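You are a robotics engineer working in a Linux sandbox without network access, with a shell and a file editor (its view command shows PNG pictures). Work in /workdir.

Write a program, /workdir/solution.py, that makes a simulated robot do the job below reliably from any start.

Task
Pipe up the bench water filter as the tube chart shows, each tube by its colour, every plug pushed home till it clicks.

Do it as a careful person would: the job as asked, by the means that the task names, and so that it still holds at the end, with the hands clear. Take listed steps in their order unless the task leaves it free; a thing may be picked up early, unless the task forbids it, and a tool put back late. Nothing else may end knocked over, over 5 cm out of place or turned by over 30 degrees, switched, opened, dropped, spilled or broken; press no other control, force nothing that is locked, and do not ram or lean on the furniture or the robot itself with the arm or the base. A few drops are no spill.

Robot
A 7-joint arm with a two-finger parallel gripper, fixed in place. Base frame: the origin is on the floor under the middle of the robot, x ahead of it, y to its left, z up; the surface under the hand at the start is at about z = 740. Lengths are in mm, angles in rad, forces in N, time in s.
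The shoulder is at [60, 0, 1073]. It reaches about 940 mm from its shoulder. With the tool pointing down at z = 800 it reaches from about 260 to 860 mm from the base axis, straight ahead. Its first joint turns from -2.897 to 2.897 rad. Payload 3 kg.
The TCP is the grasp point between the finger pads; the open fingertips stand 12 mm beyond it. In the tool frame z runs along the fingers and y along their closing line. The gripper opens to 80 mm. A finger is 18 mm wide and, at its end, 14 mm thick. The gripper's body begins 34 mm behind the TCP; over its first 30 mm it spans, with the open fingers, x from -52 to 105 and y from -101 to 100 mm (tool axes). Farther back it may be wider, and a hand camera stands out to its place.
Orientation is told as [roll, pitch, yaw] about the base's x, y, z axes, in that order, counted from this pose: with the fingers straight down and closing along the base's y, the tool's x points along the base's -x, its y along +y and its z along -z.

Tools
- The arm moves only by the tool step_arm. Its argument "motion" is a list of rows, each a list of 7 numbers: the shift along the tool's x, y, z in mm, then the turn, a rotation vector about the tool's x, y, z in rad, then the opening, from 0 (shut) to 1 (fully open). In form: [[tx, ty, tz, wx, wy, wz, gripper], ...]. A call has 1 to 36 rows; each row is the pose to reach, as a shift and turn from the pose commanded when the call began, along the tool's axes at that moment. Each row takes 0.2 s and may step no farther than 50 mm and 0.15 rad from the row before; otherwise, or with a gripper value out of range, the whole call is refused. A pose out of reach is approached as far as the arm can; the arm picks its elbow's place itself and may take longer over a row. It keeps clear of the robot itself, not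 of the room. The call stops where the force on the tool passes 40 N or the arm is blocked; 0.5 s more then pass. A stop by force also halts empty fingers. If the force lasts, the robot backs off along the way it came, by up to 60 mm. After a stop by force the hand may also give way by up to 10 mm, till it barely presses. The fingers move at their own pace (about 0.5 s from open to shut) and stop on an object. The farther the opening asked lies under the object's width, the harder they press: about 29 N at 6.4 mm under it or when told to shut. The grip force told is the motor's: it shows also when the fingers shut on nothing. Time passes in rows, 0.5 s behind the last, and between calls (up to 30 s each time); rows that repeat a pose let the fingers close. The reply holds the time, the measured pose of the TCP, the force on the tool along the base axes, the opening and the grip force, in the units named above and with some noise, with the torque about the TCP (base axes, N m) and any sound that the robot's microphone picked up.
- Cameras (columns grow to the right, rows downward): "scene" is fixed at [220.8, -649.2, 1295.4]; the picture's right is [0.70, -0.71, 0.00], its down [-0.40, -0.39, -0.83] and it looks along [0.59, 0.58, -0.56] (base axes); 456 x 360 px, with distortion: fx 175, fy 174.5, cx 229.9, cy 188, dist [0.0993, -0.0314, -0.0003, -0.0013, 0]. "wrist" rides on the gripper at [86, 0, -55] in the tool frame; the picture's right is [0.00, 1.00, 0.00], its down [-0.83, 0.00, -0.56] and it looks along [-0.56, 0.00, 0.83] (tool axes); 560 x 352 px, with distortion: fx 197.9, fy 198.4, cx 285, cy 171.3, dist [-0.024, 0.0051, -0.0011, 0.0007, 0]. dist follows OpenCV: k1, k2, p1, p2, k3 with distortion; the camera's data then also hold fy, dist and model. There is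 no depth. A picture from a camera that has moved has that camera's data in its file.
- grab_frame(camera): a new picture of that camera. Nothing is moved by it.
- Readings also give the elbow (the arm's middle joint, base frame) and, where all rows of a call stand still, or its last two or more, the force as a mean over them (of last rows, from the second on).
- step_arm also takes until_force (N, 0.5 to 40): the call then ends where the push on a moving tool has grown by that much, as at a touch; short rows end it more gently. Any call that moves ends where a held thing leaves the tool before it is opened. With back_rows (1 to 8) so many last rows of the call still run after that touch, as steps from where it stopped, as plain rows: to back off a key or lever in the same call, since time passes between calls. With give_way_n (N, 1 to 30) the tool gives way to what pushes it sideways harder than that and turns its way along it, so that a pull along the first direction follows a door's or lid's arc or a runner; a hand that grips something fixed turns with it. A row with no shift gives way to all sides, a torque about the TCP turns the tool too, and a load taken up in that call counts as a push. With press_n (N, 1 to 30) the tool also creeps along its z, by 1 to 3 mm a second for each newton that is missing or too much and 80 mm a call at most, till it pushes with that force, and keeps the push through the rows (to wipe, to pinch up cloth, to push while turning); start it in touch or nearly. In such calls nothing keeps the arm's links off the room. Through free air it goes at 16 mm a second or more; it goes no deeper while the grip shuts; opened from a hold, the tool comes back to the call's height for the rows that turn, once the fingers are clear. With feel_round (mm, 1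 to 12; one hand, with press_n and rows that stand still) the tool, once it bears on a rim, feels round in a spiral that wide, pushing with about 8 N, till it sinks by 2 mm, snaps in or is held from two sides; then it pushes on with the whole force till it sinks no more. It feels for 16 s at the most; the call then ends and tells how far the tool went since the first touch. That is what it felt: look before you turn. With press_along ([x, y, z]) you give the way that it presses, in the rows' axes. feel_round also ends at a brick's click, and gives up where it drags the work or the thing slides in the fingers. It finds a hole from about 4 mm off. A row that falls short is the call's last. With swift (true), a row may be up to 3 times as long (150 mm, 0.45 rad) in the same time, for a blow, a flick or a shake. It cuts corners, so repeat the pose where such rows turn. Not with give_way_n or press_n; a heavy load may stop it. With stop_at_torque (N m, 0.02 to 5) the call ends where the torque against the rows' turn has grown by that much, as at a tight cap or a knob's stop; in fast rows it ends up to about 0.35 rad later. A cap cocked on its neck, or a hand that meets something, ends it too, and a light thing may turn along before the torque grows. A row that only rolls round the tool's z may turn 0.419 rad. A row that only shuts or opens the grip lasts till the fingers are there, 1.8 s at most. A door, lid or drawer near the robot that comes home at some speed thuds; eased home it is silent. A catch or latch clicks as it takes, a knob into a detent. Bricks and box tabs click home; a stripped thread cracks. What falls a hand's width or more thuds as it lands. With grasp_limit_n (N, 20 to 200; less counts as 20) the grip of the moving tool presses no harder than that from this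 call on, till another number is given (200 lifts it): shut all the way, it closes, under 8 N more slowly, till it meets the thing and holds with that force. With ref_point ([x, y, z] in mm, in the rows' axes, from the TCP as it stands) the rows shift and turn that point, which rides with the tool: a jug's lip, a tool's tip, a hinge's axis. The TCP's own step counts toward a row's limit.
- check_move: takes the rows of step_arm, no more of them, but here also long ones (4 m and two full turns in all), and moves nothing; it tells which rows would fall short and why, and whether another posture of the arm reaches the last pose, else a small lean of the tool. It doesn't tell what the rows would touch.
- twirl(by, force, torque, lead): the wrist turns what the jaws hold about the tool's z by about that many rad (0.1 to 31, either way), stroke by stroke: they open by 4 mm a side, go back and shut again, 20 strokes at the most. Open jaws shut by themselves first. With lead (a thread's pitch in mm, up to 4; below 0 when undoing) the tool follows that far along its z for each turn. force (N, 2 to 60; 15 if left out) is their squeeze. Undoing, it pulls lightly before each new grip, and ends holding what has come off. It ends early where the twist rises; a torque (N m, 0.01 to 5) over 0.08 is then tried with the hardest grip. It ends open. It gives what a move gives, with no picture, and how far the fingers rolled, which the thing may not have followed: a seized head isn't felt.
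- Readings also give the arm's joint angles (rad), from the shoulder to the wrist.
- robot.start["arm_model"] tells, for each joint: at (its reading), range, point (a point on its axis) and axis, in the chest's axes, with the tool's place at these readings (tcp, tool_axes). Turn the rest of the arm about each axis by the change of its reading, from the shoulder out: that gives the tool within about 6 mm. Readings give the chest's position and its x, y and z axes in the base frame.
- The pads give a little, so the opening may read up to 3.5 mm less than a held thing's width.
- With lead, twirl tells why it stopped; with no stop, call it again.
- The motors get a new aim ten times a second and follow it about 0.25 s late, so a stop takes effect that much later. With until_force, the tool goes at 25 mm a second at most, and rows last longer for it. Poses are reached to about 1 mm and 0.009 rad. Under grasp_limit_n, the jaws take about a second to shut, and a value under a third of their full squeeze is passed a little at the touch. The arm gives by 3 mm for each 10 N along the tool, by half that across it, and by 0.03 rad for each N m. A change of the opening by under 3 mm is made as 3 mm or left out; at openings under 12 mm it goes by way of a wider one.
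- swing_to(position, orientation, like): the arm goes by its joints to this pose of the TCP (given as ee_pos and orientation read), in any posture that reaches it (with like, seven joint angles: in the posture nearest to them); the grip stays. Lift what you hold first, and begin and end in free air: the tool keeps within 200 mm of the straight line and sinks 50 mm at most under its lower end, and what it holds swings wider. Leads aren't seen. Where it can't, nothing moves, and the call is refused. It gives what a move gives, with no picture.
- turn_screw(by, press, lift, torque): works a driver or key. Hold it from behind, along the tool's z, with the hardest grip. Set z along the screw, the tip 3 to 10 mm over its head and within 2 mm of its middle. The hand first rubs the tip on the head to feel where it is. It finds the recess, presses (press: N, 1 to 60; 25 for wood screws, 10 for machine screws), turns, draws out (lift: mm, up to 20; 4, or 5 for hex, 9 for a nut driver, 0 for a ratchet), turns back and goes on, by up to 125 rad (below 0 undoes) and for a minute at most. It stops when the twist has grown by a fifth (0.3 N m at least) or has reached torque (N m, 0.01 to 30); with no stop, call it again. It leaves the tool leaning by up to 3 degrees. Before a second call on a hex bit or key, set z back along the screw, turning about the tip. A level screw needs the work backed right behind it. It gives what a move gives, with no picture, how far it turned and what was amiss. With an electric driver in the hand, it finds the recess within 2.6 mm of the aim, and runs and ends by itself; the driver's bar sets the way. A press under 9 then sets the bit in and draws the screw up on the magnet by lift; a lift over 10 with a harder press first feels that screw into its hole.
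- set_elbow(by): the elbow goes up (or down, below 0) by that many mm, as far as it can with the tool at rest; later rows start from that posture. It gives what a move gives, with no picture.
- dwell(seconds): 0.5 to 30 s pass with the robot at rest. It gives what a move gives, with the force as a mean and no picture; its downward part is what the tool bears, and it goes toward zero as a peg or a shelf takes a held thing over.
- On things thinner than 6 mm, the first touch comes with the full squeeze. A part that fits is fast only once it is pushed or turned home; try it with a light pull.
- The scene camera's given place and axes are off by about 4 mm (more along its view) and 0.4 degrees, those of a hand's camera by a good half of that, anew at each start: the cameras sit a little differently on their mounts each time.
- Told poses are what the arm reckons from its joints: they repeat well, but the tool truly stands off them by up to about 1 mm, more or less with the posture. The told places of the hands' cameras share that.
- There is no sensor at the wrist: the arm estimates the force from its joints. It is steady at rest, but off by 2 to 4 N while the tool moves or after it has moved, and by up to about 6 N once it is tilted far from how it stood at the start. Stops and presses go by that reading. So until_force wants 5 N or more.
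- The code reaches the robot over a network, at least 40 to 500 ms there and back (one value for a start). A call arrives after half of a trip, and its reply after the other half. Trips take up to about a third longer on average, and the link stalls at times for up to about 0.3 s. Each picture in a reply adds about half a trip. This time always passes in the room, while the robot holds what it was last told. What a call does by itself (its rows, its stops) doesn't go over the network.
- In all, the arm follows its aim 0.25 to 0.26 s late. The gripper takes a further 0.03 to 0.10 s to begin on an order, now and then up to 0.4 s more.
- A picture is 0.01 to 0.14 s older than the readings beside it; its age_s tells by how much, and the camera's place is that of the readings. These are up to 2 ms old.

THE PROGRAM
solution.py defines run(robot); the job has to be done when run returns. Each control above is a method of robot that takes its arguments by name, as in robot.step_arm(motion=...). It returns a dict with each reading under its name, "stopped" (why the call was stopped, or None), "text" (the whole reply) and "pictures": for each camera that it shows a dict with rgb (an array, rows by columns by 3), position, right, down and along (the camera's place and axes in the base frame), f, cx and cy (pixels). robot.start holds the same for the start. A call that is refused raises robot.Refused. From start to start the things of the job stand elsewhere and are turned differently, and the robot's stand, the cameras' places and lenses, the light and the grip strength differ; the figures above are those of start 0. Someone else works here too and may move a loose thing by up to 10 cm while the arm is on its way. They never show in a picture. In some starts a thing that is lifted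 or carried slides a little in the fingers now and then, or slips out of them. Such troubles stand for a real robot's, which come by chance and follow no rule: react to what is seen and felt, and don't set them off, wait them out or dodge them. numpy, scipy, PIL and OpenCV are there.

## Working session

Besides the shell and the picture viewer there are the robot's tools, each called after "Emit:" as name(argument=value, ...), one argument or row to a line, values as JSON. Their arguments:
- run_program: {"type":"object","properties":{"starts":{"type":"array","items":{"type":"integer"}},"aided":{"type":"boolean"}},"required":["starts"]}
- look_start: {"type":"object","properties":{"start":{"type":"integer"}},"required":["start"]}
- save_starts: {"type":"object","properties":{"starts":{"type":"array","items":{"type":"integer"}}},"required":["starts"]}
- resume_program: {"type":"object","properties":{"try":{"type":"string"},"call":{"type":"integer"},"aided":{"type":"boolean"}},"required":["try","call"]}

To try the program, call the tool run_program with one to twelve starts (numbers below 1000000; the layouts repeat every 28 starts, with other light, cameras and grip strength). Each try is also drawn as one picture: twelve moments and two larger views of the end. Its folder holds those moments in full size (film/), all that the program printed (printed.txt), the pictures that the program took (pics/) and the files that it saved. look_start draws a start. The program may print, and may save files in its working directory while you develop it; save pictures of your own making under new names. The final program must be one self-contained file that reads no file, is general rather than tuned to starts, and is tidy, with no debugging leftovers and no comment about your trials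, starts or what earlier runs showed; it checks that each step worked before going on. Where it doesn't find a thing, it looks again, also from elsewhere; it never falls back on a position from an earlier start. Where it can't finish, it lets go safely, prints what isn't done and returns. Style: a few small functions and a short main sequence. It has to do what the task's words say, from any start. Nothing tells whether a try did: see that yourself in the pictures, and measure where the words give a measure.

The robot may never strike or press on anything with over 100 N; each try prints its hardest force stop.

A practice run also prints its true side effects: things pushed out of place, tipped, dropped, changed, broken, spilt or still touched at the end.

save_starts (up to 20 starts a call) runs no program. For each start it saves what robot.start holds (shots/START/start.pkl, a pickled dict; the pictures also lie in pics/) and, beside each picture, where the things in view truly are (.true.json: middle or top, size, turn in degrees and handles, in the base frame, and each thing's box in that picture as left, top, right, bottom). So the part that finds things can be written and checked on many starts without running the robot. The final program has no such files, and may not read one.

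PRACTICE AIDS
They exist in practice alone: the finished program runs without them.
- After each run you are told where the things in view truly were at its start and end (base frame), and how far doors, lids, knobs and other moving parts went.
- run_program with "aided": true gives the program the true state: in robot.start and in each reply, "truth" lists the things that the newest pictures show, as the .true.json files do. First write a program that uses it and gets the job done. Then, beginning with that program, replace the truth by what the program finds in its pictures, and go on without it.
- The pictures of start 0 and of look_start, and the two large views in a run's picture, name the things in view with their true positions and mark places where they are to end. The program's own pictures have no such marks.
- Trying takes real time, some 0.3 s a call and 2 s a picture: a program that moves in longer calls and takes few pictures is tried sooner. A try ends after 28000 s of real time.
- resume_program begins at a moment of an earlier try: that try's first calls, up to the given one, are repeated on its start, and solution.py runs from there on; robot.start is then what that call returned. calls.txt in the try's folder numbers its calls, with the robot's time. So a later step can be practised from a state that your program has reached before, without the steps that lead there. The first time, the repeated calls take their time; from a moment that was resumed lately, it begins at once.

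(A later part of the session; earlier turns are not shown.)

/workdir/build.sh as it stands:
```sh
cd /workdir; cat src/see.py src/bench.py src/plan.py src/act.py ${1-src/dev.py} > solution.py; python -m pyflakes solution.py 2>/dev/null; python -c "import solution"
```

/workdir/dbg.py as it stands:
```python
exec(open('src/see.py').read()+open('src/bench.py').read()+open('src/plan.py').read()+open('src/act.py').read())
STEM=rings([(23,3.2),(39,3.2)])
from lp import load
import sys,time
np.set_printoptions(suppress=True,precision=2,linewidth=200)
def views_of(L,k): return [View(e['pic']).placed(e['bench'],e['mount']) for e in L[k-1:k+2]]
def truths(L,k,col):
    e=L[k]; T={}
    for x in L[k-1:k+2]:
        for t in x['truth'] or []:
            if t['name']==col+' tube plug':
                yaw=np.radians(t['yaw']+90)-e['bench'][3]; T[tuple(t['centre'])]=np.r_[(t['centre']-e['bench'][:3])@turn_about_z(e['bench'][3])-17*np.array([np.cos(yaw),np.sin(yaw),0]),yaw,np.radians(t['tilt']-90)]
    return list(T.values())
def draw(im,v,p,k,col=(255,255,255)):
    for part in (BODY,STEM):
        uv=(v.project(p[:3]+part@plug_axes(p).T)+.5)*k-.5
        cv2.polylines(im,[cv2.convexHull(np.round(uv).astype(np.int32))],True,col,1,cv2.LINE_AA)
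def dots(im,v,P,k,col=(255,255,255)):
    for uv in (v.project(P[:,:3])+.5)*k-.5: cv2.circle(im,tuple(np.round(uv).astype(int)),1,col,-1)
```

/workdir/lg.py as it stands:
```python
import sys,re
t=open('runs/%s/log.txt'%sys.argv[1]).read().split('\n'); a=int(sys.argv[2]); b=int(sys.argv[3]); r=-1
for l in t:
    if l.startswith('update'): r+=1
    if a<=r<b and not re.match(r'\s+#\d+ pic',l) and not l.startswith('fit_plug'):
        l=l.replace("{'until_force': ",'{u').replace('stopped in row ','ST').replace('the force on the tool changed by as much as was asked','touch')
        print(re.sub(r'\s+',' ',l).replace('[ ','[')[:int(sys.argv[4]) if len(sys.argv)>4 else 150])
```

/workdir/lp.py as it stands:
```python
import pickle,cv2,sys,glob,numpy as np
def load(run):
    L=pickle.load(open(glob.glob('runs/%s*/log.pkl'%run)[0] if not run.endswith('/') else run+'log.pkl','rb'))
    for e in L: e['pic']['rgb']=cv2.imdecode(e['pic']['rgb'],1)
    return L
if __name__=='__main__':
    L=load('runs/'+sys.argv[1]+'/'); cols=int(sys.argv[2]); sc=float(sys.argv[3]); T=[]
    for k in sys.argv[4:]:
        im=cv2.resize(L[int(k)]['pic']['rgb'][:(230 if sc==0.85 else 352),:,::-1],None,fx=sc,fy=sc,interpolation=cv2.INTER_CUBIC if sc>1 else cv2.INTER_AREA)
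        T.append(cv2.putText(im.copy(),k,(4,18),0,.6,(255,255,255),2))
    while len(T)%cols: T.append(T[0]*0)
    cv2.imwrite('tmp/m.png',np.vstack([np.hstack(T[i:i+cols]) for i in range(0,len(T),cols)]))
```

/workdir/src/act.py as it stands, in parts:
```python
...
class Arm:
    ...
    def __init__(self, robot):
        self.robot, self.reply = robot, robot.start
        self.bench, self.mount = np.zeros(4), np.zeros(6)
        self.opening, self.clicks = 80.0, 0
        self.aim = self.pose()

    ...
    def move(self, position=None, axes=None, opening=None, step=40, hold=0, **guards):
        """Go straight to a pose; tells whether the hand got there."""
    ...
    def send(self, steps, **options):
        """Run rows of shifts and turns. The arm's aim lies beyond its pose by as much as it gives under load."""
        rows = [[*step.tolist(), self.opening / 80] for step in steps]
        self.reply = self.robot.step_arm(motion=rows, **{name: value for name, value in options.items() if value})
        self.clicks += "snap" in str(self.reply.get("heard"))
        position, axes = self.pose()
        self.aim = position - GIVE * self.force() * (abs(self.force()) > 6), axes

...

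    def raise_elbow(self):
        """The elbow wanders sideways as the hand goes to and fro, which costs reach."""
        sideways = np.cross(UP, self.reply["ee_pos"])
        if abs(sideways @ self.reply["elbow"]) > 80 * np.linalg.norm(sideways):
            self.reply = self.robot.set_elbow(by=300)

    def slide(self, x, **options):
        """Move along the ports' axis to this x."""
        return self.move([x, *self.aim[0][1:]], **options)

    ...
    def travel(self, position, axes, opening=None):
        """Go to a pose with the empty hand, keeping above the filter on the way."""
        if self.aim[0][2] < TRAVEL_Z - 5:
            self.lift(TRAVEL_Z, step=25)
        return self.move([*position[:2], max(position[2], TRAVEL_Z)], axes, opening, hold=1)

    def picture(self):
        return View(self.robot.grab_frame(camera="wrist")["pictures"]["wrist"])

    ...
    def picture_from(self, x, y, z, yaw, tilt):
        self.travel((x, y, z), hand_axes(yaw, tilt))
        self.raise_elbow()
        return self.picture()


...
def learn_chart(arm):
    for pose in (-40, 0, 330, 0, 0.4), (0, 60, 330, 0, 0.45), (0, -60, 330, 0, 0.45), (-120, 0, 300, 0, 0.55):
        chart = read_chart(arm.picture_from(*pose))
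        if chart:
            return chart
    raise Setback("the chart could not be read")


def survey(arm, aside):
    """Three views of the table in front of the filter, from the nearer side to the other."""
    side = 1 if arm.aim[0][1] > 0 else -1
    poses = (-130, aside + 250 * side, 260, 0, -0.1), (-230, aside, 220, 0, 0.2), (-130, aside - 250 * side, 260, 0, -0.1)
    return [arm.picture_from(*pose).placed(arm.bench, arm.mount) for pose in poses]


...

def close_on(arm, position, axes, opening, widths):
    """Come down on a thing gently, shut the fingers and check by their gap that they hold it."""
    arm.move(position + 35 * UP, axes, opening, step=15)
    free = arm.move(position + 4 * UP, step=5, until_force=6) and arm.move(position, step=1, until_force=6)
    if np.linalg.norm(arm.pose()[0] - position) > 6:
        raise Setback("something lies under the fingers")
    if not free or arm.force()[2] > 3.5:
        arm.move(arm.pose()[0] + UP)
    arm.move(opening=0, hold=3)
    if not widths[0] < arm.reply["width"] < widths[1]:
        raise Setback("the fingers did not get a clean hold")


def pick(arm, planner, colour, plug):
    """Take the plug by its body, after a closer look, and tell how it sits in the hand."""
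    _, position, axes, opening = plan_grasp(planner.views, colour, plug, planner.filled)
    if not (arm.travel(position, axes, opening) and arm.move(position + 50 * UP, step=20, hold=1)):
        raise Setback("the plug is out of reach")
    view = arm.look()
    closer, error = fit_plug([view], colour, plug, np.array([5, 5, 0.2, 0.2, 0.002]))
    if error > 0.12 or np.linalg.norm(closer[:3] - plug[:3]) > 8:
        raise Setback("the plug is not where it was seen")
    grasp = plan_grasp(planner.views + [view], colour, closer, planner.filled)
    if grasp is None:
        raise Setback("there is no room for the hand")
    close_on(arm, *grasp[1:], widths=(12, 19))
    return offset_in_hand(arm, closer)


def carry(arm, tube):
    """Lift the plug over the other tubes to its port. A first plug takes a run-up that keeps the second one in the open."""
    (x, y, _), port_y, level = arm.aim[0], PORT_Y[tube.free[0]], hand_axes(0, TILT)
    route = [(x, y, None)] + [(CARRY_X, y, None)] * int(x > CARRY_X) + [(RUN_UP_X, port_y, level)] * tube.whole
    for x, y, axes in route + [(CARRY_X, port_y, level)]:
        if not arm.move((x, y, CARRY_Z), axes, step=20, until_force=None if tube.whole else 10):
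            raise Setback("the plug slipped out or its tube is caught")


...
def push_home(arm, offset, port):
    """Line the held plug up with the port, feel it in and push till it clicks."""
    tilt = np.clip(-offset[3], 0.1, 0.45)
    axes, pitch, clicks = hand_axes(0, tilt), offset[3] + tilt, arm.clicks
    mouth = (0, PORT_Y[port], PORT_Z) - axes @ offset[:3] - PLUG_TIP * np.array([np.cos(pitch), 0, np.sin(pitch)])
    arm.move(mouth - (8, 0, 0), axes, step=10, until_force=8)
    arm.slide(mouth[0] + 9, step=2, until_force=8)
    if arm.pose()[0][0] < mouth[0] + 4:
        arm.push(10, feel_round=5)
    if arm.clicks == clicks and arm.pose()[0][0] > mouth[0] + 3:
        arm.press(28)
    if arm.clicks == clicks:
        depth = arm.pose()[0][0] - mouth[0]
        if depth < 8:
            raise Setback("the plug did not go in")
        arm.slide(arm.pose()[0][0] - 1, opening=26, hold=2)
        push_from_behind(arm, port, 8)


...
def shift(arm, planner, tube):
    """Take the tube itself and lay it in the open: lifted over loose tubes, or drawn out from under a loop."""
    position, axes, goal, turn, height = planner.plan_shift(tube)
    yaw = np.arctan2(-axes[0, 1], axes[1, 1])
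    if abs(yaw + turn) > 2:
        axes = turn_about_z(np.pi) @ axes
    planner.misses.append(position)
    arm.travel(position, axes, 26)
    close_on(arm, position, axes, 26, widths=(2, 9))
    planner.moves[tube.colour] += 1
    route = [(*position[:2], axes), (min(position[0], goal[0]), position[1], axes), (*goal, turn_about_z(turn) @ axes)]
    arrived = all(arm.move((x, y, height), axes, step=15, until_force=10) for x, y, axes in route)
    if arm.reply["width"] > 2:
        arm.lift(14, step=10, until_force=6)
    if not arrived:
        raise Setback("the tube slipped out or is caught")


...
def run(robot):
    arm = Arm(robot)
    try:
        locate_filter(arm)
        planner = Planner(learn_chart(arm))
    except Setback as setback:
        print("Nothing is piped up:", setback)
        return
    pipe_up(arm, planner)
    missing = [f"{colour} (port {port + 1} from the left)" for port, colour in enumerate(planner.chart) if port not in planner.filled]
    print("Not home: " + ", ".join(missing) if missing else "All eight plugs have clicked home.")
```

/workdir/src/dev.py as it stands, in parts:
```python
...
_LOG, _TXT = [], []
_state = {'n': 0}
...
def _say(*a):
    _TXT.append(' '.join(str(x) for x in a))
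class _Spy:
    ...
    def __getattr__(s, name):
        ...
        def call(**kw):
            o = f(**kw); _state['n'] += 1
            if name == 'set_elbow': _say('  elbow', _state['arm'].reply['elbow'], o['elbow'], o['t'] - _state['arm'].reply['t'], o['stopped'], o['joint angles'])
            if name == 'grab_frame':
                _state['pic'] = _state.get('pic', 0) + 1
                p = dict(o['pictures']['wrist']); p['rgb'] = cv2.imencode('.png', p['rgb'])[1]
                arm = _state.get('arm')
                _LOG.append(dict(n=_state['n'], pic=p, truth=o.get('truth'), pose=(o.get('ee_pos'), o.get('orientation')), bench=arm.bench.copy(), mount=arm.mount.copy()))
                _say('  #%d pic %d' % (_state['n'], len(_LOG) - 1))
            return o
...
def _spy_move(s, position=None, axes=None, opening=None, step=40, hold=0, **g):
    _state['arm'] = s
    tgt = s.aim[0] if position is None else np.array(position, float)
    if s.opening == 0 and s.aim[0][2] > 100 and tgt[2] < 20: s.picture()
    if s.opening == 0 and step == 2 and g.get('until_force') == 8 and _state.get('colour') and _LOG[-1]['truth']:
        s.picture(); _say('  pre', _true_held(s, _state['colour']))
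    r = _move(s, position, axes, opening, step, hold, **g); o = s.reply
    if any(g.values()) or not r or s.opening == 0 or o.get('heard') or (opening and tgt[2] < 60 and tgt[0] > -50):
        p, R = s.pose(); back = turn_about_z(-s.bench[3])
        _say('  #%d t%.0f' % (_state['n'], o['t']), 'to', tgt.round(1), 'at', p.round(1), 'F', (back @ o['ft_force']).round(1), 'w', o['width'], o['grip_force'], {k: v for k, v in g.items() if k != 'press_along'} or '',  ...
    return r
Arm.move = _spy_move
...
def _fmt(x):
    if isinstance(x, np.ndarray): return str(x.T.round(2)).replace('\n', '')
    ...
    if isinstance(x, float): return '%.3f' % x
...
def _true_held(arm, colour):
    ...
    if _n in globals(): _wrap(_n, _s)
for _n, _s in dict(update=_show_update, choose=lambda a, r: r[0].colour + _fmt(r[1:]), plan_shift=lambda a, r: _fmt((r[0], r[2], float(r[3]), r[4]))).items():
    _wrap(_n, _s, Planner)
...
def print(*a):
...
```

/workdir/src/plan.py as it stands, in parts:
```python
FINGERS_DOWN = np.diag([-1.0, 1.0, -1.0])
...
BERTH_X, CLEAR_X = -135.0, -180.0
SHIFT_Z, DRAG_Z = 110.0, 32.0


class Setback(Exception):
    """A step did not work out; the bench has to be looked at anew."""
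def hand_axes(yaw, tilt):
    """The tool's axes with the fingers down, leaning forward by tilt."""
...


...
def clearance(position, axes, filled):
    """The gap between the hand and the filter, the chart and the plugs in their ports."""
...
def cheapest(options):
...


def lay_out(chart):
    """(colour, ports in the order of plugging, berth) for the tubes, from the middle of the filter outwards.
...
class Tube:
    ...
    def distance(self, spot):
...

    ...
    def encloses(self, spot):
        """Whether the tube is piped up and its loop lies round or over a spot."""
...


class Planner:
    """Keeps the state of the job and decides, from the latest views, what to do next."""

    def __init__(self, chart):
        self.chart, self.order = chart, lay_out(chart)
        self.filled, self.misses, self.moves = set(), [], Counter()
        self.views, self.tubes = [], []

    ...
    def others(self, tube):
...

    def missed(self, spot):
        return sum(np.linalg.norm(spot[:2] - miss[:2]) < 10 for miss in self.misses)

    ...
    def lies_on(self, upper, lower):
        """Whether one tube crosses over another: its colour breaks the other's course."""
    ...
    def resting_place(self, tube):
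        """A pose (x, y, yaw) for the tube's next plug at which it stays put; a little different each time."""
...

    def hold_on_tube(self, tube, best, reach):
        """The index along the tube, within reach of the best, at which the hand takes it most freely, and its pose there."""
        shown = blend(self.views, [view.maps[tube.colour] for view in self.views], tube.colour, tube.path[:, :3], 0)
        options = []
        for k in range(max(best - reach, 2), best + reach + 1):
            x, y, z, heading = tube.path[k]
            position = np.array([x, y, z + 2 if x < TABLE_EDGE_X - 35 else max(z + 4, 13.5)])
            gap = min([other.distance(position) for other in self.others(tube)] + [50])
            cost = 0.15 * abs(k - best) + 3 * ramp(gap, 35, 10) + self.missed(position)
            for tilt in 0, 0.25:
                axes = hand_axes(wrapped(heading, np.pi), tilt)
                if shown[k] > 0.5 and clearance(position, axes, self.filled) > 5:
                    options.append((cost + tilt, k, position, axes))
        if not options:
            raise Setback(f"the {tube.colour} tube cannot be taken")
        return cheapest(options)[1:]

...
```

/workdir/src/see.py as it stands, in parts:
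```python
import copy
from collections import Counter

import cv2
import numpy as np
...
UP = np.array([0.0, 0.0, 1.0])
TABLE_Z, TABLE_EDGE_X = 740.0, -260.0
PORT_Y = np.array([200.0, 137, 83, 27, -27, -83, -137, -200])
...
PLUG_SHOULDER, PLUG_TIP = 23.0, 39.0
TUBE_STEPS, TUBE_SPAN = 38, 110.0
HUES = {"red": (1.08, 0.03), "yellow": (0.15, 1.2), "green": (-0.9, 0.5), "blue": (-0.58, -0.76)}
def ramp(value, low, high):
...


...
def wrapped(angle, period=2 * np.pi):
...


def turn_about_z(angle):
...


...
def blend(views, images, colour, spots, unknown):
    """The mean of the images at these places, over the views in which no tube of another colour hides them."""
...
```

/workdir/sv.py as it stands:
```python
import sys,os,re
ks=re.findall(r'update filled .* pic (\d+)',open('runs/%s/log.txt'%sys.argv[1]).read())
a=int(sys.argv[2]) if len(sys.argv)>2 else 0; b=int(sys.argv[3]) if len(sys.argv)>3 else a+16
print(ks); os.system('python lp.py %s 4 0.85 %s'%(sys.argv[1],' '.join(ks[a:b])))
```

```bash
cd /workdir && cat > t17.py <<'E'
exec(open('dbg.py').read())
import pickle,glob,re
s=pickle.load(open('shots/0/start.pkl','rb')); M=s['arm_model']
def fk(q):
    T=np.eye(4)
    for a,p,ax,qq in zip(M['at'],M['point'],M['axis'],q):
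        R=Rotation.from_rotvec(np.array(ax)/np.linalg.norm(ax)*(qq-a)).as_matrix(); X=np.eye(4); X[:3,:3]=R; X[:3,3]=p-R@p; T=T@X
    return T[:3,:3]@M['tcp']+T[:3,3]+(0,0,1073), T[:3,:3]@np.array(M['tool_axes']).T
def ik(p,A):
    def f(q):
        P,R=fk(q); return np.r_[P-p,200*Rotation.from_matrix(A.T@R).as_rotvec(),q[2]*3]
    return least_squares(f,[0,0,0,2.4,0,.6,0]).x
for r in 320,360,400,440,480,550,620,720:
    print(r,*[ik(np.array([r,0,740+z]),hand_axes(0,t))[[1,3,5]] for z,t in ((14,0),(15,.26),(70,.26),(220,.2),(230,.12))])
D={}
for f in glob.glob('runs/*/log.txt')+glob.glob('runs/*/printed.txt'):
    m=re.findall(r'fit_bench \(\[([^\]]*)\]',open(f).read())
    if m: b=np.array(m[-1].split(),float); D[int(f.split('start')[1].split('/')[0])]=(b[:2]@turn_about_z(b[3])[:2,:2]).round()
print(sorted(D.items()))
E
python t17.py
```

```text
320 [ 0.28  3.06 -0.2 ] [ 0.49  3.12 -0.73] [ 0.09  3.23 -0.45] [-1.01  3.23  0.72] [-0.96  3.16  0.83]
360 [ 0.29  2.95 -0.11] [ 0.45  3.03 -0.6 ] [ 0.11  3.13 -0.36] [-0.76  3.11  0.58] [-0.74  3.05  0.71]
400 [ 0.32  2.84 -0.02] [ 0.43  2.93 -0.49] [ 0.15  3.02 -0.28] [-0.56  3.    0.51] [-0.56  2.94  0.65]
440 [0.36 2.73 0.06] [ 0.44  2.83 -0.39] [ 0.19  2.9  -0.21] [-0.41  2.88  0.47] [-0.41  2.82  0.61]
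480 [0.4  2.61 0.13] [ 0.46  2.72 -0.3 ] [ 0.24  2.78 -0.15] [-0.28  2.76  0.46] [-0.28  2.7   0.6 ]
550 [0.5  2.38 0.26] [ 0.52  2.51 -0.15] [ 0.34  2.57 -0.03] [-0.07  2.54  0.47] [-0.07  2.48  0.62]
620 [0.61 2.14 0.39] [ 0.61  2.29 -0.01] [0.46 2.34 0.09] [0.11 2.31 0.52] [0.11 2.24 0.67]
720 [0.81 1.73 0.6 ] [0.77 1.92 0.19] [0.64 1.97 0.27] [0.37 1.93 0.65] [0.38 1.85 0.79]
[(0, array([628., -48.])), (1, array([ 728., -104.])), (2, array([ 626., -154.])), (3, array([ 726., -103.])), (4, array([ 627., -200.])), (5, array([ 577., -102.])), (6, array([ 676., -103.]))]
```

```bash
cd /workdir && cat > t18.py <<'E'
exec(open('t17.py').read().split('for r in 320')[0])
AT=np.array(M['at']); PT=np.array(M['point']); AX=np.array(M['axis']); AX/=np.linalg.norm(AX,axis=1,keepdims=True); RG=np.array(M['range'])
def fkj(q):
    R=np.eye(3); t=np.zeros(3); ps=[]; ax=[]
    for i in range(7):
        ps.append(R@PT[i]+t); ax.append(R@AX[i]); r=cv2.Rodrigues(AX[i]*(q[i]-AT[i]))[0]; t=R@(PT[i]-r@PT[i])+t; R=R@r
    P=R@M['tcp']+t; ps=np.array(ps); ax=np.array(ax)
    return P+(0,0,1073),R@np.array(M['tool_axes']).T,np.vstack([np.cross(ax,P-ps).T/1000,ax.T*0.3])
def step(q,p,A,n=6):
    for _ in range(n):
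        P,R,J=fkj(q); e=np.r_[(p-P)/1000,0.3*cv2.Rodrigues(A@R.T)[0].ravel()]
        q=np.clip(q+J.T@np.linalg.solve(J@J.T+1e-4*np.eye(6),e),*RG.T)
    return q,np.linalg.norm(e)*1000
def go(q,p,A):
    P,R,_=fkj(q); w=cv2.Rodrigues(A@R.T)[0].ravel(); n=int(max(np.linalg.norm(p-P)/15,np.linalg.norm(w)/.06,1))
    for k in range(1,n+1): q,e=step(q,P+(p-P)*k/n,cv2.Rodrigues(w*k/n)[0]@R,3)
    return step(q,p,A)
def like(p,yaw,sw):
    b=np.arctan2(p[1],p[0]-60); return np.array([b-sw*.7,0.3,sw,2.4,-sw*.7,.6,b-yaw+sw*.7])
rng=np.random.default_rng(0)
cases=[]
for _ in range(120):
    o=np.array([rng.choice([577,627,727]),rng.choice([-50,-100,-200]),740.]); port=rng.integers(8)
    if rng.random()<.5: pk=(rng.uniform(-195,-110),PORT_Y[port]+rng.uniform(-30,60)*np.sign(PORT_Y[port]),rng.uniform(.7,1.4)*np.sign(PORT_Y[port]))
    else: pk=(rng.uniform(-190,-70),rng.uniform(-300,330),rng.uniform(-.6,.6))
    cases.append((o,port,pk))
for sw in 0,.4,-.4,.8,-.8:
    bad=0; q5=[]; q6=[]
    for o,port,pk in cases:
        p=o+(pk[0],pk[1],170); q,e=step(like(p,pk[2],sw),p,hand_axes(pk[2],.26),30); E=[e]
        for P,y in ((pk[0],pk[1],15),pk[2]),((pk[0],pk[1],70),pk[2]),((-62,PORT_Y[port],70),0),((-16,PORT_Y[port],47),0),((-16,PORT_Y[port],160),0):
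            q,e=go(q,o+P,hand_axes(y,.26)); E.append(e)
            if P[2]==47: q5.append(q[4]); q6.append(q[5])
        bad+=max(E)>1.5
    print(sw,bad,np.percentile(q5,[0,10,50,90,100]),np.percentile(q6,[0,10,50,90,100]))
E
time python t18.py
```

```text
0 8 [-1.85 -0.77  0.17  0.92  1.31] [-0.58  0.04  0.23  0.35  0.47]
0.4 8 [-1.85 -0.91 -0.24  0.89  1.41] [-0.58  0.03  0.23  0.4   0.52]
-0.4 8 [-1.85 -0.63  0.57  1.15  2.34] [-0.58  0.07  0.24  0.38  0.46]
0.8 10 [-1.85 -1.09 -0.64  0.93  1.56] [-0.58  0.02  0.25  0.5   0.61]
-0.8 7 [-1.85 -0.63  0.9   1.37  1.61] [-0.58  0.08  0.33  0.49  0.58]
real	0m19.507s
user	0m19.399s
sys	0m0.106s
```

```bash
cd /workdir && python - <<'E'
s=open('src/act.py').read()
a=s.index("    def raise_elbow(self):"); b=s.index("    def slide(self")
s=s[:a]+'''    def swing(self, position, axes):
        """Go to a pose in free air by the joints, to end with the elbow up and the wrist untwisted."""
        turn = turn_about_z(self.bench[3])
        goal, angles = self.bench[:3] + turn @ position, Rotation.from_matrix(turn @ axes @ FINGERS_DOWN).as_euler("xyz")
        bearing = np.arctan2(goal[1], goal[0])
        posture = [bearing, 0, 0, 2.4, 0, 0.8, bearing - angles[2]]
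        with suppress(self.robot.Refused):
            self.reply = self.robot.swing_to(position=goal.tolist(), orientation=angles.tolist(), like=np.array(posture).tolist())
            self.aim = self.pose()

'''+s[b:]
s=s.replace("""        self.travel((x, y, z), hand_axes(yaw, tilt))
        self.raise_elbow()
        return self.picture()""","""        \"\"\"Straight moves let the elbow and the wrist wander, which costs reach, so they are set right here.\"\"\"
        pose = np.array([x, y, z]), hand_axes(yaw, tilt)
        if not self.travel(*pose) or np.abs(self.reply["joint angles"])[[2, 4]].max() > 0.7:
            self.swing(*pose)
        return self.picture()""")
s=s.replace("(-230, aside, 220, 0, 0.2)","(-205, aside, 230, 0, 0.12)")
s=s.replace("""    arm.move(mouth - (8, 0, 0), axes, step=10, until_force=8)
""","""    if not arm.move(mouth - (8, 0, 0), axes, step=10, until_force=10):
        raise Setback("the plug could not be lined up")
""")
s=s.replace("step=20, until_force=None if tube.whole else 10)","step=20, until_force=10)")
s=s.replace("""    yaw = np.arctan2(-axes[0, 1], axes[1, 1])
    if abs(yaw + turn) > 2:
        axes = turn_about_z(np.pi) @ axes
    planner.misses.append(position)
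    arm.travel(position, axes, 26)
    close_on(arm, position, axes, 26, widths=(2, 9))
""","""    planner.misses.append(position)
    close_on(arm, position, axes, 26, widths=(2, 9))
    planner.misses.pop()
""")
s=s.replace("""    arm.move(position + 35 * UP, axes, opening, step=15)
""","""    hover(arm, position, axes, opening, 35)
""")
s=s.replace("""    if not (arm.travel(position, axes, opening) and arm.move(position + 50 * UP, step=20, hold=1)):
        raise Setback("the plug is out of reach")
""","""    hover(arm, position, axes, opening, 50)
""")
s=s.replace('''def close_on(arm,''','''def hover(arm, position, axes, opening, height):
    """Bring the open hand to a height over a place."""
    near = np.linalg.norm(arm.aim[0][:2] - position[:2]) < 20
    if not ((near or arm.travel(position, axes, opening)) and arm.move(position + height * UP, axes, opening, step=15, hold=1)):
        raise Setback("the place is out of reach")


def close_on(arm,''')
s=s.replace("self.opening / 80] for step in steps]\n        self.reply = self.robot.step_arm(motion=rows, **{name: value for name, value in options.items() if value})","self.opening / 80] for step in steps]\n        self.reply = self.robot.step_arm(motion=rows, **options)")
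open('src/act.py','w').write(s)

s=open('src/see.py').read()
s=s.replace("from collections import Counter\n","from collections import Counter\nfrom contextlib import suppress\n")
open('src/see.py','w').write(s)

s=open('src/plan.py').read()
a=s.index("    def hold_on_tube(")
s=s[:a]+'''    def hold_on_tube(self, tube, best, reach, turn):
        """The freest pose for the hand on the tube, within reach of the best step along it, that leaves the wrist this turn."""
        shown = blend(self.views, [view.maps[tube.colour] for view in self.views], tube.colour, tube.path[:, :3], 0)
        options = []
        for k in range(max(best - reach, 2), best + reach + 1):
            x, y, z, heading = tube.path[k]
            position = np.array([x, y, z + 2 if x < TABLE_EDGE_X - 35 else max(z + 4, 13.5)])
            gap = min([other.distance(position) for other in self.others(tube)] + [50])
            cost = 0.15 * abs(k - best) + 3 * ramp(gap, 35, 10) + self.missed(position)
            for tilt in 0, 0.25:
                axes = hand_axes(wrapped(heading + turn / 2 - 0.5, np.pi) - turn / 2 + 0.5, tilt)
                if shown[k] > 0.5 and clearance(position, axes, self.filled) > 5:
                    options.append((cost + tilt, position, axes))
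        if not options:
            raise Setback(f"the {tube.colour} tube cannot be taken")
        return cheapest(options)[1:]

    def plan_shift(self, tube):
        """Where to take a tube, where to lay that spot down, the turn between the two, and the height on the way."""
        (*rest, yaw), path = self.resting_place(tube), tube.path
        if tube.whole:
            end, best, reach = (path[0] + path[-1])[:3] / 2, TUBE_STEPS // 2, 14
            heading = np.arctan2(*(end - path[best, :3])[1::-1])
            low = any(self.lies_on(other, tube) or other.encloses(end) for other in self.others(tube) if not other.whole)
            rest = np.add((CLEAR_X, rest[1] + 30 * tube.side) if low else rest, (0, tube.side * TUBE_SPAN / 2))
        else:
            end, best, reach, heading, low = path[0, :3], 3, 10, path[3, 3], True
        turn = np.clip(wrapped(yaw - heading), -1.3, 1.3)
        position, axes = self.hold_on_tube(tube, best, reach, turn)
        goal = rest + (turn_about_z(turn) @ (position - end) - 8 * turn_about_z(yaw)[:, 0])[:2]
        return position, axes, goal, turn, max(DRAG_Z, position[2]) if low else SHIFT_Z
'''
open('src/plan.py','w').write(s)

s=open('src/dev.py').read()
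s=s.replace("""            if name == 'set_elbow': _say('  elbow', _state['arm'].reply['elbow'], o['elbow'], o['t'] - _state['arm'].reply['t'], o['stopped'], o['joint angles'])""","""            if name == 'swing_to': _say('  swing %.1fs' % (o['t'] - _state['arm'].reply['t']), np.round(_state['arm'].reply['joint angles'], 1), np.round(o['joint angles'], 1), (np.array(o['ee_pos']) - kw['position']).round(), o['stopped'] or '')""")
s=s.replace("""            o = f(**kw); _state['n'] += 1""","""            try: o = f(**kw)
            except s.Refused as e:
                _say('REFUSED', name, str(e)[:200]); raise
            _state['n'] += 1""")
s=s.replace("""'' if r or any(g.values()) else 'NOT ' + ' '.join(_re.findall(r'.{0,90}short by.{0,25}', o['text'].replace('\\n',' '))) + str(o['joint angles']))""","""'' if r or o['stopped'] else 'NOT ' + ' '.join(_re.findall(r'.{0,40}short by.{0,9}', o['text'].replace('\\n',' '))) + str(np.round(o['joint angles'], 1)))""")
s=s.replace("""    if s.opening == 0 and s.aim[0][2] > 100 and tgt[2] < 20: s.picture()
    if s.opening == 0 and step == 2 and g.get('until_force') == 8 and _state.get('colour') and _LOG[-1]['truth']:
        s.picture(); _say('  pre', _true_held(s, _state['colour']))
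""","")
open('src/dev.py','w').write(s)
E
cat > sm.py <<'E'
import sys,re,glob
from collections import Counter
for run in sys.argv[1:]:
  for f in sorted(glob.glob('runs/%s*/log.txt'%run),key=lambda f:int(f.split('start')[1].split('/')[0])):
    L=open(f).read().split('\n'); r=-1; out=[]; cur=''
    for l in L:
        if l.startswith('update'): r+=1; out.append(cur); cur=''
        elif l.startswith('choose'): cur+=l[7].upper() if 'None' not in l else l[7]
        elif l.startswith('push_from'): cur+='^'
        elif l.startswith('Looking'): cur+='<%d %s>'%(r,' '.join(l.split()[3:7]))
        elif 'passed its limit' in l: cur+='!'+re.search(r'limit at (\d+)',l).group(1)
        elif ' NOT ' in l and 'short by' in l: cur+='~'
        elif 'REFUSED' in l: cur+='REF'
        elif ' feel ' in l: cur+='f'
        if 'thud' in l: cur+='THUD'
    print(f.split('/')[1],' '.join(out+[cur])[:420],'| sw',sum(l.startswith('  swing') for l in L))
E
sh build.sh; sed -n '/^def pick/,/^def seen/p' src/act.py
```

```text
def pick(arm, planner, colour, plug):
    """Take the plug by its body, after a closer look, and tell how it sits in the hand."""
    _, position, axes, opening = plan_grasp(planner.views, colour, plug, planner.filled)
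    hover(arm, position, axes, opening, 50)
    view = arm.look()
    closer, error = fit_plug([view], colour, plug, np.array([5, 5, 0.2, 0.2, 0.002]))
    if error > 0.12 or np.linalg.norm(closer[:3] - plug[:3]) > 8:
        raise Setback("the plug is not where it was seen")
    grasp = plan_grasp(planner.views + [view], colour, closer, planner.filled)
    if grasp is None:
        raise Setback("there is no room for the hand")
    close_on(arm, *grasp[1:], widths=(12, 19))
    return offset_in_hand(arm, closer)


def carry(arm, tube):
    """Lift the plug over the other tubes to its port. A first plug takes a run-up that keeps the second one in the open."""
    (x, y, _), port_y, level = arm.aim[0], PORT_Y[tube.free[0]], hand_axes(0, TILT)
    route = [(x, y, None)] + [(CARRY_X, y, None)] * int(x > CARRY_X) + [(RUN_UP_X, port_y, level)] * tube.whole
    for x, y, axes in route + [(CARRY_X, port_y, level)]:
        if not arm.move((x, y, CARRY_Z), axes, step=20, until_force=10):
            raise Setback("the plug slipped out or its tube is caught")


def seen_in_hand(arm, colour, offset):
```

Emit:
run_program(
  starts=[5,7,8,11],
  aided=true,
)

```text
start 5: the program ran to its end; ended at 736 s after 331 calls; force stops 0; side effects: none; picture: runs/021_start5/film.png
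truly, at the start (base frame, mm): red tube middle [151.0, 485.0, 744.0]; red tube plug middle [221.0, 569.0, 748.0], turned -70.0 degrees; red tube plug middle [259.0, 466.0, 748.0], turned -70.0 degrees; yellow tube middle [305.0, 265.0, 744.0]; yellow tube plug middle [317.0, 374.0, 748.0], turned -36.0 degrees; yellow tube plug middle [406.0, 309.0, 748.0], turned -36.0 degrees; green tube middle [386.0, 128.0, 744.0]; green tube plug middle [393.0, 238.0, 748.0], turned -34.0 degrees; green tube plug middle [484.0, 176.0, 748.0], turned -34.0 degrees; blue tube middle [651.0, 120.0, 747.0]; blue tube plug middle [754.0, 87.0, 748.0], turned -78.0 degrees
truly, at the end (base frame, mm): red tube middle [331.0, 351.0, 773.0]; red tube plug middle [333.0, 475.0, 780.0], turned -45.0 degrees; red tube plug middle [455.0, 352.0, 780.0], turned -46.0 degrees; yellow tube middle [372.0, 309.0, 770.0]; yellow tube plug middle [378.0, 430.0, 780.0], turned -45.0 degrees; yellow tube plug middle [493.0, 314.0, 780.0], turned -46.0 degrees; green tube middle [411.0, 270.0, 767.0]; green tube plug middle [416.0, 392.0, 780.0], turned -45.0 degrees; green tube plug middle [533.0, 274.0, 780.0], turned -46.0 degrees; blue tube middle [527.0, 146.0, 773.0]; blue tube plug middle [571.0, 236.0, 780.0], turned -45.0 degrees; blue tube plug middle [616.0, 192.0, 780.0], turned -45.0 degrees
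All eight plugs have clicked home. | setbacks 4 shifts 8 behind 0

start 7: the program ran to its end; ended at 648 s after 286 calls; force stops 0; side effects: none; picture: runs/021_start7/film.png
truly, at the start (base frame, mm): red tube middle [167.0, 404.0, 744.0]; red tube plug middle [221.0, 499.0, 748.0], turned -60.0 degrees; red tube plug middle [276.0, 403.0, 748.0], turned -60.0 degrees; yellow tube middle [363.0, 230.0, 748.0]; yellow tube plug middle [437.0, 314.0, 748.0], turned -72.0 degrees; yellow tube plug middle [472.0, 194.0, 748.0], turned -79.0 degrees; green tube middle [349.0, 227.0, 744.0]; green tube plug middle [386.0, 330.0, 748.0], turned -49.0 degrees; green tube plug middle [457.0, 246.0, 748.0], turned -50.0 degrees; blue tube middle [595.0, 33.0, 744.0]; blue tube plug middle [594.0, 143.0, 748.0], turned -30.0 degrees; blue tube plug middle [690.0, 88.0, 748.0], turned -30.0 degrees
truly, at the end (base frame, mm): red tube middle [367.0, 386.0, 772.0]; red tube plug middle [368.0, 510.0, 780.0], turned -45.0 degrees; red tube plug middle [491.0, 388.0, 780.0], turned -45.0 degrees; yellow tube middle [407.0, 344.0, 770.0]; yellow tube plug middle [413.0, 465.0, 780.0], turned -45.0 degrees; yellow tube plug middle [529.0, 349.0, 780.0], turned -45.0 degrees; green tube middle [446.0, 305.0, 767.0]; green tube plug middle [451.0, 427.0, 780.0], turned -44.0 degrees; green tube plug middle [568.0, 310.0, 780.0], turned -45.0 degrees; blue tube middle [562.0, 182.0, 769.0]; blue tube plug middle [607.0, 272.0, 780.0], turned -45.0 degrees; blue tube plug middle [651.0, 227.0, 780.0], turned -45.0 degrees
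All eight plugs have clicked home. | setbacks 0 shifts 4 behind 0

start 8: the program ran to its end; ended at 620 s after 285 calls; force stops 0; side effects: none; picture: runs/021_start8/film.png
truly, at the start (base frame, mm): red tube middle [156.0, 310.0, 744.0]; red tube plug middle [191.0, 414.0, 748.0], turned -50.0 degrees; red tube plug middle [268.0, 323.0, 748.0], turned -55.0 degrees; yellow tube middle [210.0, 392.0, 744.0]; yellow tube plug middle [278.0, 478.0, 748.0], turned -69.0 degrees; yellow tube plug middle [318.0, 376.0, 748.0], turned -68.0 degrees; green tube middle [372.0, 212.0, 746.0]; green tube plug middle [391.0, 317.0, 748.0], turned -42.0 degrees; green tube plug middle [475.0, 254.0, 748.0], turned -39.0 degrees; blue tube middle [435.0, 186.0, 744.0]; blue tube plug middle [472.0, 289.0, 748.0], turned -50.0 degrees; blue tube plug middle [543.0, 205.0, 748.0], turned -50.0 degrees
truly, at the end (base frame, mm): red tube middle [296.0, 386.0, 773.0]; red tube plug middle [298.0, 510.0, 780.0], turned -45.0 degrees; red tube plug middle [420.0, 388.0, 780.0], turned -45.0 degrees; yellow tube middle [337.0, 344.0, 770.0]; yellow tube plug middle [342.0, 465.0, 780.0], turned -45.0 degrees; yellow tube plug middle [458.0, 349.0, 780.0], turned -45.0 degrees; green tube middle [376.0, 306.0, 768.0]; green tube plug middle [380.0, 427.0, 780.0], turned -45.0 degrees; green tube plug middle [498.0, 310.0, 780.0], turned -45.0 degrees; blue tube middle [491.0, 183.0, 770.0]; blue tube plug middle [536.0, 272.0, 780.0], turned -45.0 degrees; blue tube plug middle [581.0, 227.0, 780.0], turned -45.0 degrees
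All eight plugs have clicked home. | setbacks 0 shifts 4 behind 0

start 11: the program ran to its end; ended at 600 s after 277 calls; force stops 0; side effects: none; picture: runs/021_start11/film.png
truly, at the start (base frame, mm): red tube middle [261.0, 373.0, 744.0]; red tube plug middle [348.0, 438.0, 748.0], turned -83.0 degrees; red tube plug middle [361.0, 329.0, 748.0], turned -83.0 degrees; yellow tube middle [512.0, 94.0, 744.0]; yellow tube plug middle [522.0, 204.0, 748.0], turned -36.0 degrees; yellow tube plug middle [611.0, 139.0, 748.0], turned -36.0 degrees; green tube middle [546.0, 49.0, 746.0]; green tube plug middle [557.0, 157.0, 748.0], turned -35.0 degrees; green tube plug middle [640.0, 100.0, 748.0], turned -31.0 degrees; blue tube middle [645.0, -117.0, 744.0]; blue tube plug middle [634.0, -8.0, 748.0], turned -24.0 degrees; blue tube plug middle [735.0, -53.0, 748.0], turned -24.0 degrees
truly, at the end (base frame, mm): red tube middle [438.0, 244.0, 772.0]; red tube plug middle [439.0, 368.0, 780.0], turned -45.0 degrees; red tube plug middle [561.0, 246.0, 780.0], turned -46.0 degrees; yellow tube middle [478.0, 203.0, 770.0]; yellow tube plug middle [484.0, 324.0, 780.0], turned -45.0 degrees; yellow tube plug middle [600.0, 208.0, 780.0], turned -45.0 degrees; green tube middle [517.0, 164.0, 767.0]; green tube plug middle [522.0, 286.0, 780.0], turned -45.0 degrees; green tube plug middle [639.0, 168.0, 780.0], turned -46.0 degrees; blue tube middle [632.0, 41.0, 768.0]; blue tube plug middle [677.0, 130.0, 780.0], turned -46.0 degrees; blue tube plug middle [722.0, 85.0, 780.0], turned -45.0 degrees
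All eight plugs have clicked home. | setbacks 2 shifts 2 behind 0
```

```bash
cd /workdir; python sm.py 021; grep -h "  swing" runs/021_start5/log.txt | head -5 | sed 's/  */ /g'
```

```text
021_start5 ~ r r y~~<2 tube slipped out or> y~<3 place is out of> y~<4 place is out of> y~<5 place is out of> y G Gf Y Y Rf R b B B  | sw 20
021_start7  r y y g G Gf Y Y Rf R Bf B  | sw 14
021_start8 ~ r y y G G Y Y Rf R b B B  | sw 16
021_start11 REF G<0 plug slipped out or> G G r y~ Y Y R R Bf B<10 plug slipped out or> B  | sw 9
 swing 3.7s [ 1.2 -0.3 -0.9 3. -1.2 0.1 0.7] [ 0.8 -0.3 0.1 3. 0.8 -0. -0.8] [0. 0. 0.] 
 swing 2.7s [-0.1 -0.5 1.5 2.9 0.7 0.2 0.6] [ 0.2 -0.2 0.9 2.9 -0.7 0.3 1.7] [0. 0. 0.] 
 swing 1.4s [ 0.3 0. -0.1 2.6 0.8 0.6 -2. ] [ 0.3 0. -0.1 2.6 0.8 0.6 -2. ] [-0. -0. 0.] 
 swing 2.3s [ 0.4 -0.2 0.8 2.4 0.3 1. 0.2] [ 1.2 -0.2 -0. 2.4 0. 1. 0.4] [-0. -0. 0.] 
 swing 2.3s [ 1. 0. -0.8 2.2 -0.1 1. -0.6] [ 0.5 0. -0.3 2.2 -0.1 1. -0.6] [-0. -0. -0.] 
```

```bash
cd /workdir && grep -h "REFUSED" -B4 runs/021_start11/log.txt | sed 's/  */ /g' | cut -c1-260; grep -h "NOT" runs/021_start{8,11}/log.txt | sed 's/  */ /g' | cut -c1-220;  python lg.py 021_start5 0 8 240 | grep "update\|plan_shift\|NOT\|swing" | head -44; grep -h "fit_bench" runs/021*/log.txt| sed 's/  */ /g'
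```

```text
 #2 pic 0
 #4 pic 1
fit_bench ([581.29 230.03 740.06 0.79], [-0. -0.21 0.14 -0. 0. 0. ], 8)
REFUSED swing_to it found no way there; nothing moved
 #6 t11 to [-170. 170. 150.] at [-176.6 118.6 157.3] F [-1.5 3.8 0.7] w 80.1 0.1 NOT 5: the arm would meet the robot's body; short by 25.0 mm [ 0. -0.5 1.5 2.9 0.8 0.2 0.4]
 #114 t249 to [-130. 250. 260.] at [-291.2 231.5 128. ] F [-0.1 0.8 0.2] w 30.2 0.1 NOT 6, 7 at its end (1 is at the shoulder); short by 10.0 mm [-0.5 0.4 1.7 2.8 2.3 -0.6 -3.6]
update filled [] pic 8 g (-149,-13,7,0.2) (-127,-121,7,0.2) | y (-90,29,7,0.2) (-106,138,7,0.2) | r (-81,253,8,-0.4) (-34,353,8,-0.4) | b (3,-364,7,-0.6)
plan_shift ([-176.21 354.91 13.5 ], [-260.37 368. ], 0.403, 110.000)
update filled [] pic 11 g (-149,-13,8,0.2) (-127,-121,8,0.2) | y (-90,29,7,0.2) (-106,138,8,0.2) | r (-145,286,9,-0.3) (-133,420,9,-0.0) | b (3,-364,7,-0.6)
plan_shift ([-265.33 366.55 13.5 ], [-258.73 393. ], 0.100, 110.000)
 swing 2.3s [1. 0. -0.8 2.2 -0.1 1. -0.6] [0.5 0. -0.3 2.2 -0.1 1. -0.6] [-0. -0. -0.] 
update filled [] pic 14 g (-149,-13,8,0.2) (-127,-121,8,0.2) | y (-90,29,7,0.2) (-106,138,8,0.2) | r (-132,331,9,-0.1) (-142,464,9,0.1) | b (4,-364,7,-0.6)
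plan_shift ([-229.1 56.92 13.5 ], [-264.17 198. ], -0.211, 110.000)
 #66 t146 to [-264.2 56.9 110. ] at [-255.1 56.9 110.5] F [1.9 -0.9 0.9] w 5.0 36.8 {u10} NOT 3: the arm would meet the robot's body; short by 9.0 mm a[1.6 -0.4 -1.1 3. -0.9 0.5 -1.4]
 #67 t148 to [-255.1 56.9 14. ] at [-254.9 57.2 91.1] F [-0.4 -0.3 1.1] w 5.0 37.4 {u6} NOT 3: the arm would meet the robot's body; short by 10.0 mm [1.7 -0.3 -1.2 3. -0.9 0.3 -1.4]
 swing 3.2s [1.6 -0.3 -1.4 2.3 -0.4 1. -0.3] [0.2 -0.1 0. 2.3 -0.1 1. -0.5] [1. -0. -0.] 
update filled [] pic 17 g (-149,-13,8,0.2) (-127,-121,7,0.2) | y (-134,21,8,0.1) (-199,174,8,0.6) | r (-132,331,9,-0.1) (-142,464,10,0.1) | b (4,-365,6,-0.6)
plan_shift ([-277. 45.08 13.5 ], [-252.28 223. ], -0.438, 110.000)
 #77 t172 to [-277. 45.1 115. ] at [-262.2 20.3 130.4] F [0.8 -0.8 1.1] w 25.9 0.0 NOT 7: the arm would meet the robot's body; short by 16.0 mm [1.5 -0.6 -1.1 3. -1. 0.7 -1.4]
 swing 2.3s [1.2 -0.7 -0.8 2.9 -0.7 0.8 0.2] [0.4 -0.5 0. 2.9 0.1 0.6 -0.4] [-0. 0. -1.] 
update filled [] pic 20 g (-149,-13,7,0.2) (-127,-121,7,0.2) | y (-134,21,7,0.2) (-199,174,8,0.6) | r (-132,331,8,-0.1) (-141,465,8,0.1) | b (3,-364,7,-0.6)
plan_shift ([-268.44 30.89 13.5 ], [-250.41 207.16], -0.444, 110.000)
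 #85 t192 to [-268.4 30.9 115. ] at [-261.4 12.6 123.1] F [0.4 -3. -0.2] w 25.9 0.0 NOT 9: the arm would meet the robot's body; short by 20.0 mm [1.4 -0.5 -1.1 3. -1. 0.6 -1.6]
 swing 2.2s [1.2 -0.7 -0.7 2.9 -0.6 0.8 0.2] [0.5 -0.6 0.1 2.9 0.1 0.7 -0.3] [0. 0. -1.] 
update filled [] pic 23 g (-149,-13,8,0.2) (-127,-121,7,0.2) | y (-134,21,7,0.2) (-199,174,8,0.6) | r (-132,331,9,-0.1) (-141,465,9,0.1) | b (4,-364,7,-0.6)
plan_shift ([-282.37 60.11 13.5 ], [-250.85 238.84], -0.439, 110.000)
 #93 t212 to [-282.4 60.1 115. ] at [-262.3 18.3 135. ] F [0.1 -1.7 1.2] w 25.9 0.0 NOT 5: the arm would meet the robot's body; short by 26.0 mm [1.4 -0.6 -1.1 3. -1. 0.7 -1.1]
 swing 2.2s [1.4 -0.7 -0.7 2.9 -0.7 0.8 0.5] [0.7 -0.6 0.1 3. 0.1 0.7 -0.1] [1. -1. -1.] 
update filled [] pic 26 g (-149,-13,7,0.2) (-127,-121,7,0.2) | y (-134,21,8,0.1) (-199,174,8,0.6) | r (-132,331,9,-0.1) (-142,464,9,0.1) | b (4,-364,7,-0.6)
plan_shift ([-258.29 19.45 13.5 ], [-246.29 191.83], -0.439, 110.000)
 swing 2.7s [0.2 -0.3 1. 2.4 0.3 1. 0.2] [1.2 -0.2 -0. 2.4 0. 1. 0.4] [-0. -0. -1.] 
update filled [] pic 29 g (-149,-13,8,0.2) (-127,-121,8,0.2) | y (-132,147,8,-0.2) (-128,278,8,-0.1) | r (-132,331,9,-0.1) (-141,464,9,0.1) | b (3,-364,7,-0.6)
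 swing 2.4s [2.2 -0.3 -1. 2.4 -0.2 1. 0.6] [1.2 -0.2 -0. 2.4 0. 1. 0.4] [-0. -0. -0.] 
fit_bench ([581.29 230.03 740.06 0.79], [-0. -0.21 0.14 -0. 0. 0. ], 8)
fit_bench ([583.45 231.57 740.05 0.78], [-0.23 0.35 2.55 0. 0. 0. ], 32)
fit_bench ([480.2 341.54 739.66 0.79], [-0. 1.31 -0.75 0. -0. -0. ], 8)
fit_bench ([479.12 338.41 739.6 0.79], [-0.98 0.33 -3.56 0. 0. -0. ], 34)
fit_bench ([512.91 370.83 740.28 0.79], [-0. -1.01 0.61 -0. 0. 0. ], 8)
fit_bench ([516.17 374.47 740.15 0.79], [ 0.51 1.04 4.76 0. 0. -0. ], 32)
fit_bench ([443.62 373.47 739.75 0.79], [-0. 0.9 -0.55 0. 0. 0. ], 8)
fit_bench ([443.17 372.56 739.84 0.79], [ 1.15 0.39 -1.2 0. 0.01 -0. ], 33)
```

```bash
cd /workdir && python sv.py 021_start5 0 12
```

```text
['8', '11', '14', '17', '20', '23', '26', '29', '34', '39', '44', '49', '54', '59', '62', '67', '72']
```

View /workdir/tmp/m.png

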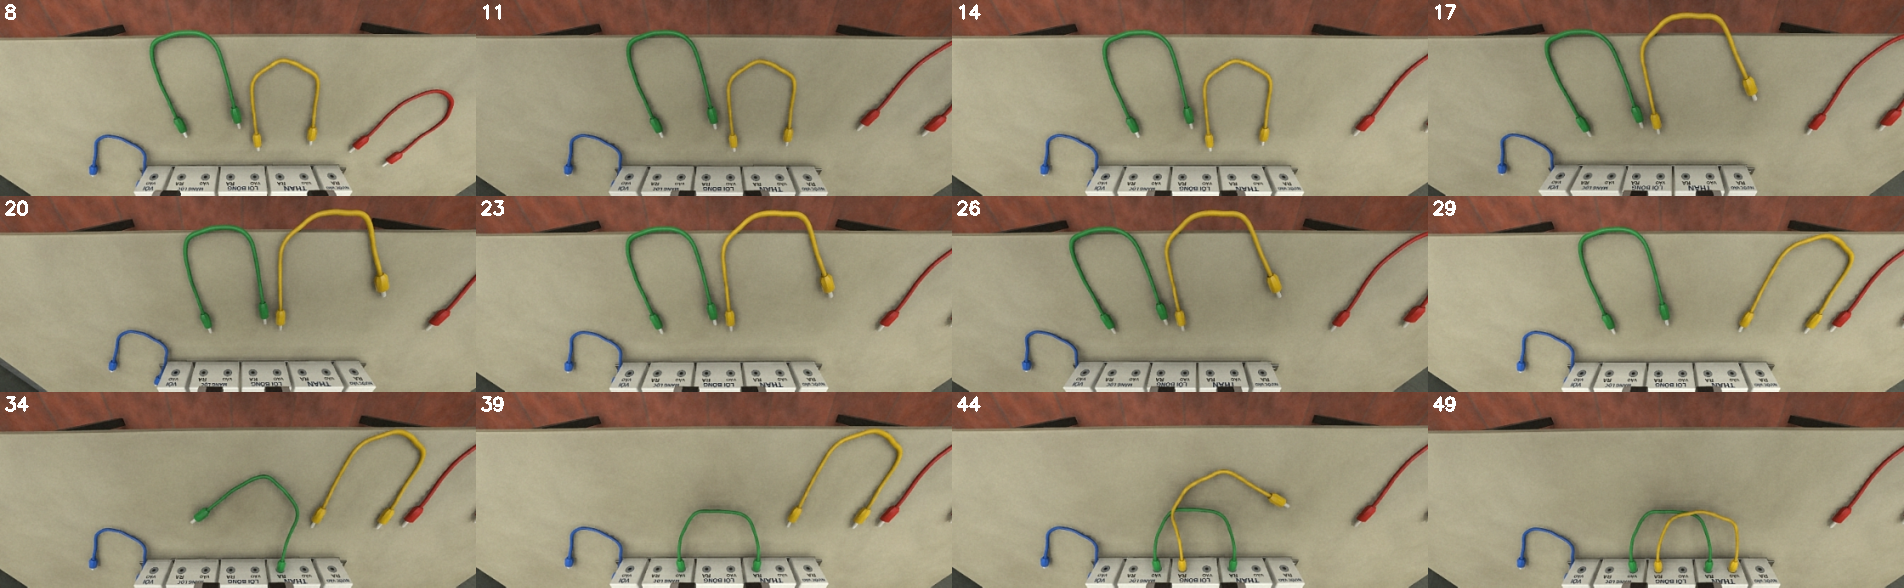

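```bash
cd /workdir && python - <<'E'
s=open('src/plan.py').read()
s=s.replace("SHIFT_Z, DRAG_Z = 110.0, 32.0\n","SHIFT_Z, DRAG_Z = 110.0, 32.0\nINNER_REACH = 345.0\n")
s=s.replace("""    def __init__(self, chart):
        self.chart, self.order = chart, lay_out(chart)
""","""    def __init__(self, chart, base):
        self.chart, self.order, self.base = chart, lay_out(chart), base
""")
s=s.replace("""    def missed(self, spot):""","""    def nearest_x(self, y):
        \"\"\"How far back the hand can come at this y before the arm meets itself.\"\"\"
        return self.base[0] + np.sqrt(max(INNER_REACH ** 2 - (y - self.base[1]) ** 2, 0))

    def missed(self, spot):""")
s=s.replace("+ 3 * ramp(gap, 35, 10) + self.missed(position)","+ 3 * ramp(gap, 35, 10) + 3 * ramp(self.nearest_x(y) - x, 0, 15) + self.missed(position)")
s=s.replace('''"""Where to take a tube, where to lay that spot down, the turn between the two, and the height on the way."""''','''"""The hand's pose on a tube and its poses on the way to the tube's resting place: up, back, then across."""''')
s=s.replace("""        return position, axes, goal, turn, max(DRAG_Z, position[2]) if low else SHIFT_Z
""","""        height, corner = max(DRAG_Z, position[2]) if low else SHIFT_Z, (min(position[0], goal[0]), position[1])
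        across = [((max(x, self.nearest_x(y)), y, height), turn_about_z(angle) @ axes)
                  for x, y, angle in np.linspace((*corner, 0), (*goal, turn), 4)]
        return position, axes, [((*position[:2], height), axes)] + across
""")
open('src/plan.py','w').write(s)
s=open('src/act.py').read()
s=s.replace("position, axes, goal, turn, height = planner.plan_shift(tube)","position, axes, route = planner.plan_shift(tube)")
s=s.replace("""    route = [(*position[:2], axes), (min(position[0], goal[0]), position[1], axes), (*goal, turn_about_z(turn) @ axes)]
    arrived = all(arm.move((x, y, height), axes, step=15, until_force=10) for x, y, axes in route)
""","""    arrived = all(arm.move(*pose, step=15, until_force=10) for pose in route)
""")
s=s.replace("planner = Planner(learn_chart(arm))","planner = Planner(learn_chart(arm), -arm.bench[:3] @ turn_about_z(arm.bench[3]))")
open('src/act.py','w').write(s)
s=open('src/see.py').read()
s=s.replace("TUBE_STEPS, TUBE_SPAN = 38, 110.0","TUBE_STEPS, TUBE_SPAN = 38, 125.0")
open('src/see.py','w').write(s)
s=open('src/dev.py').read()
s=s.replace("plan_shift=lambda a, r: _fmt((r[0], r[2], float(r[3]), r[4]))","plan_shift=lambda a, r: _fmt((r[0], np.array(r[2][-1][0]), float(np.arctan2(-r[1][0, 1], r[1][1, 1])), float(np.arctan2(-r[2][-1][1][0, 1], r[2][-1][1][1, 1]))))")
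open('src/dev.py','w').write(s)
E
sh build.sh
```

```text
(no output)
```

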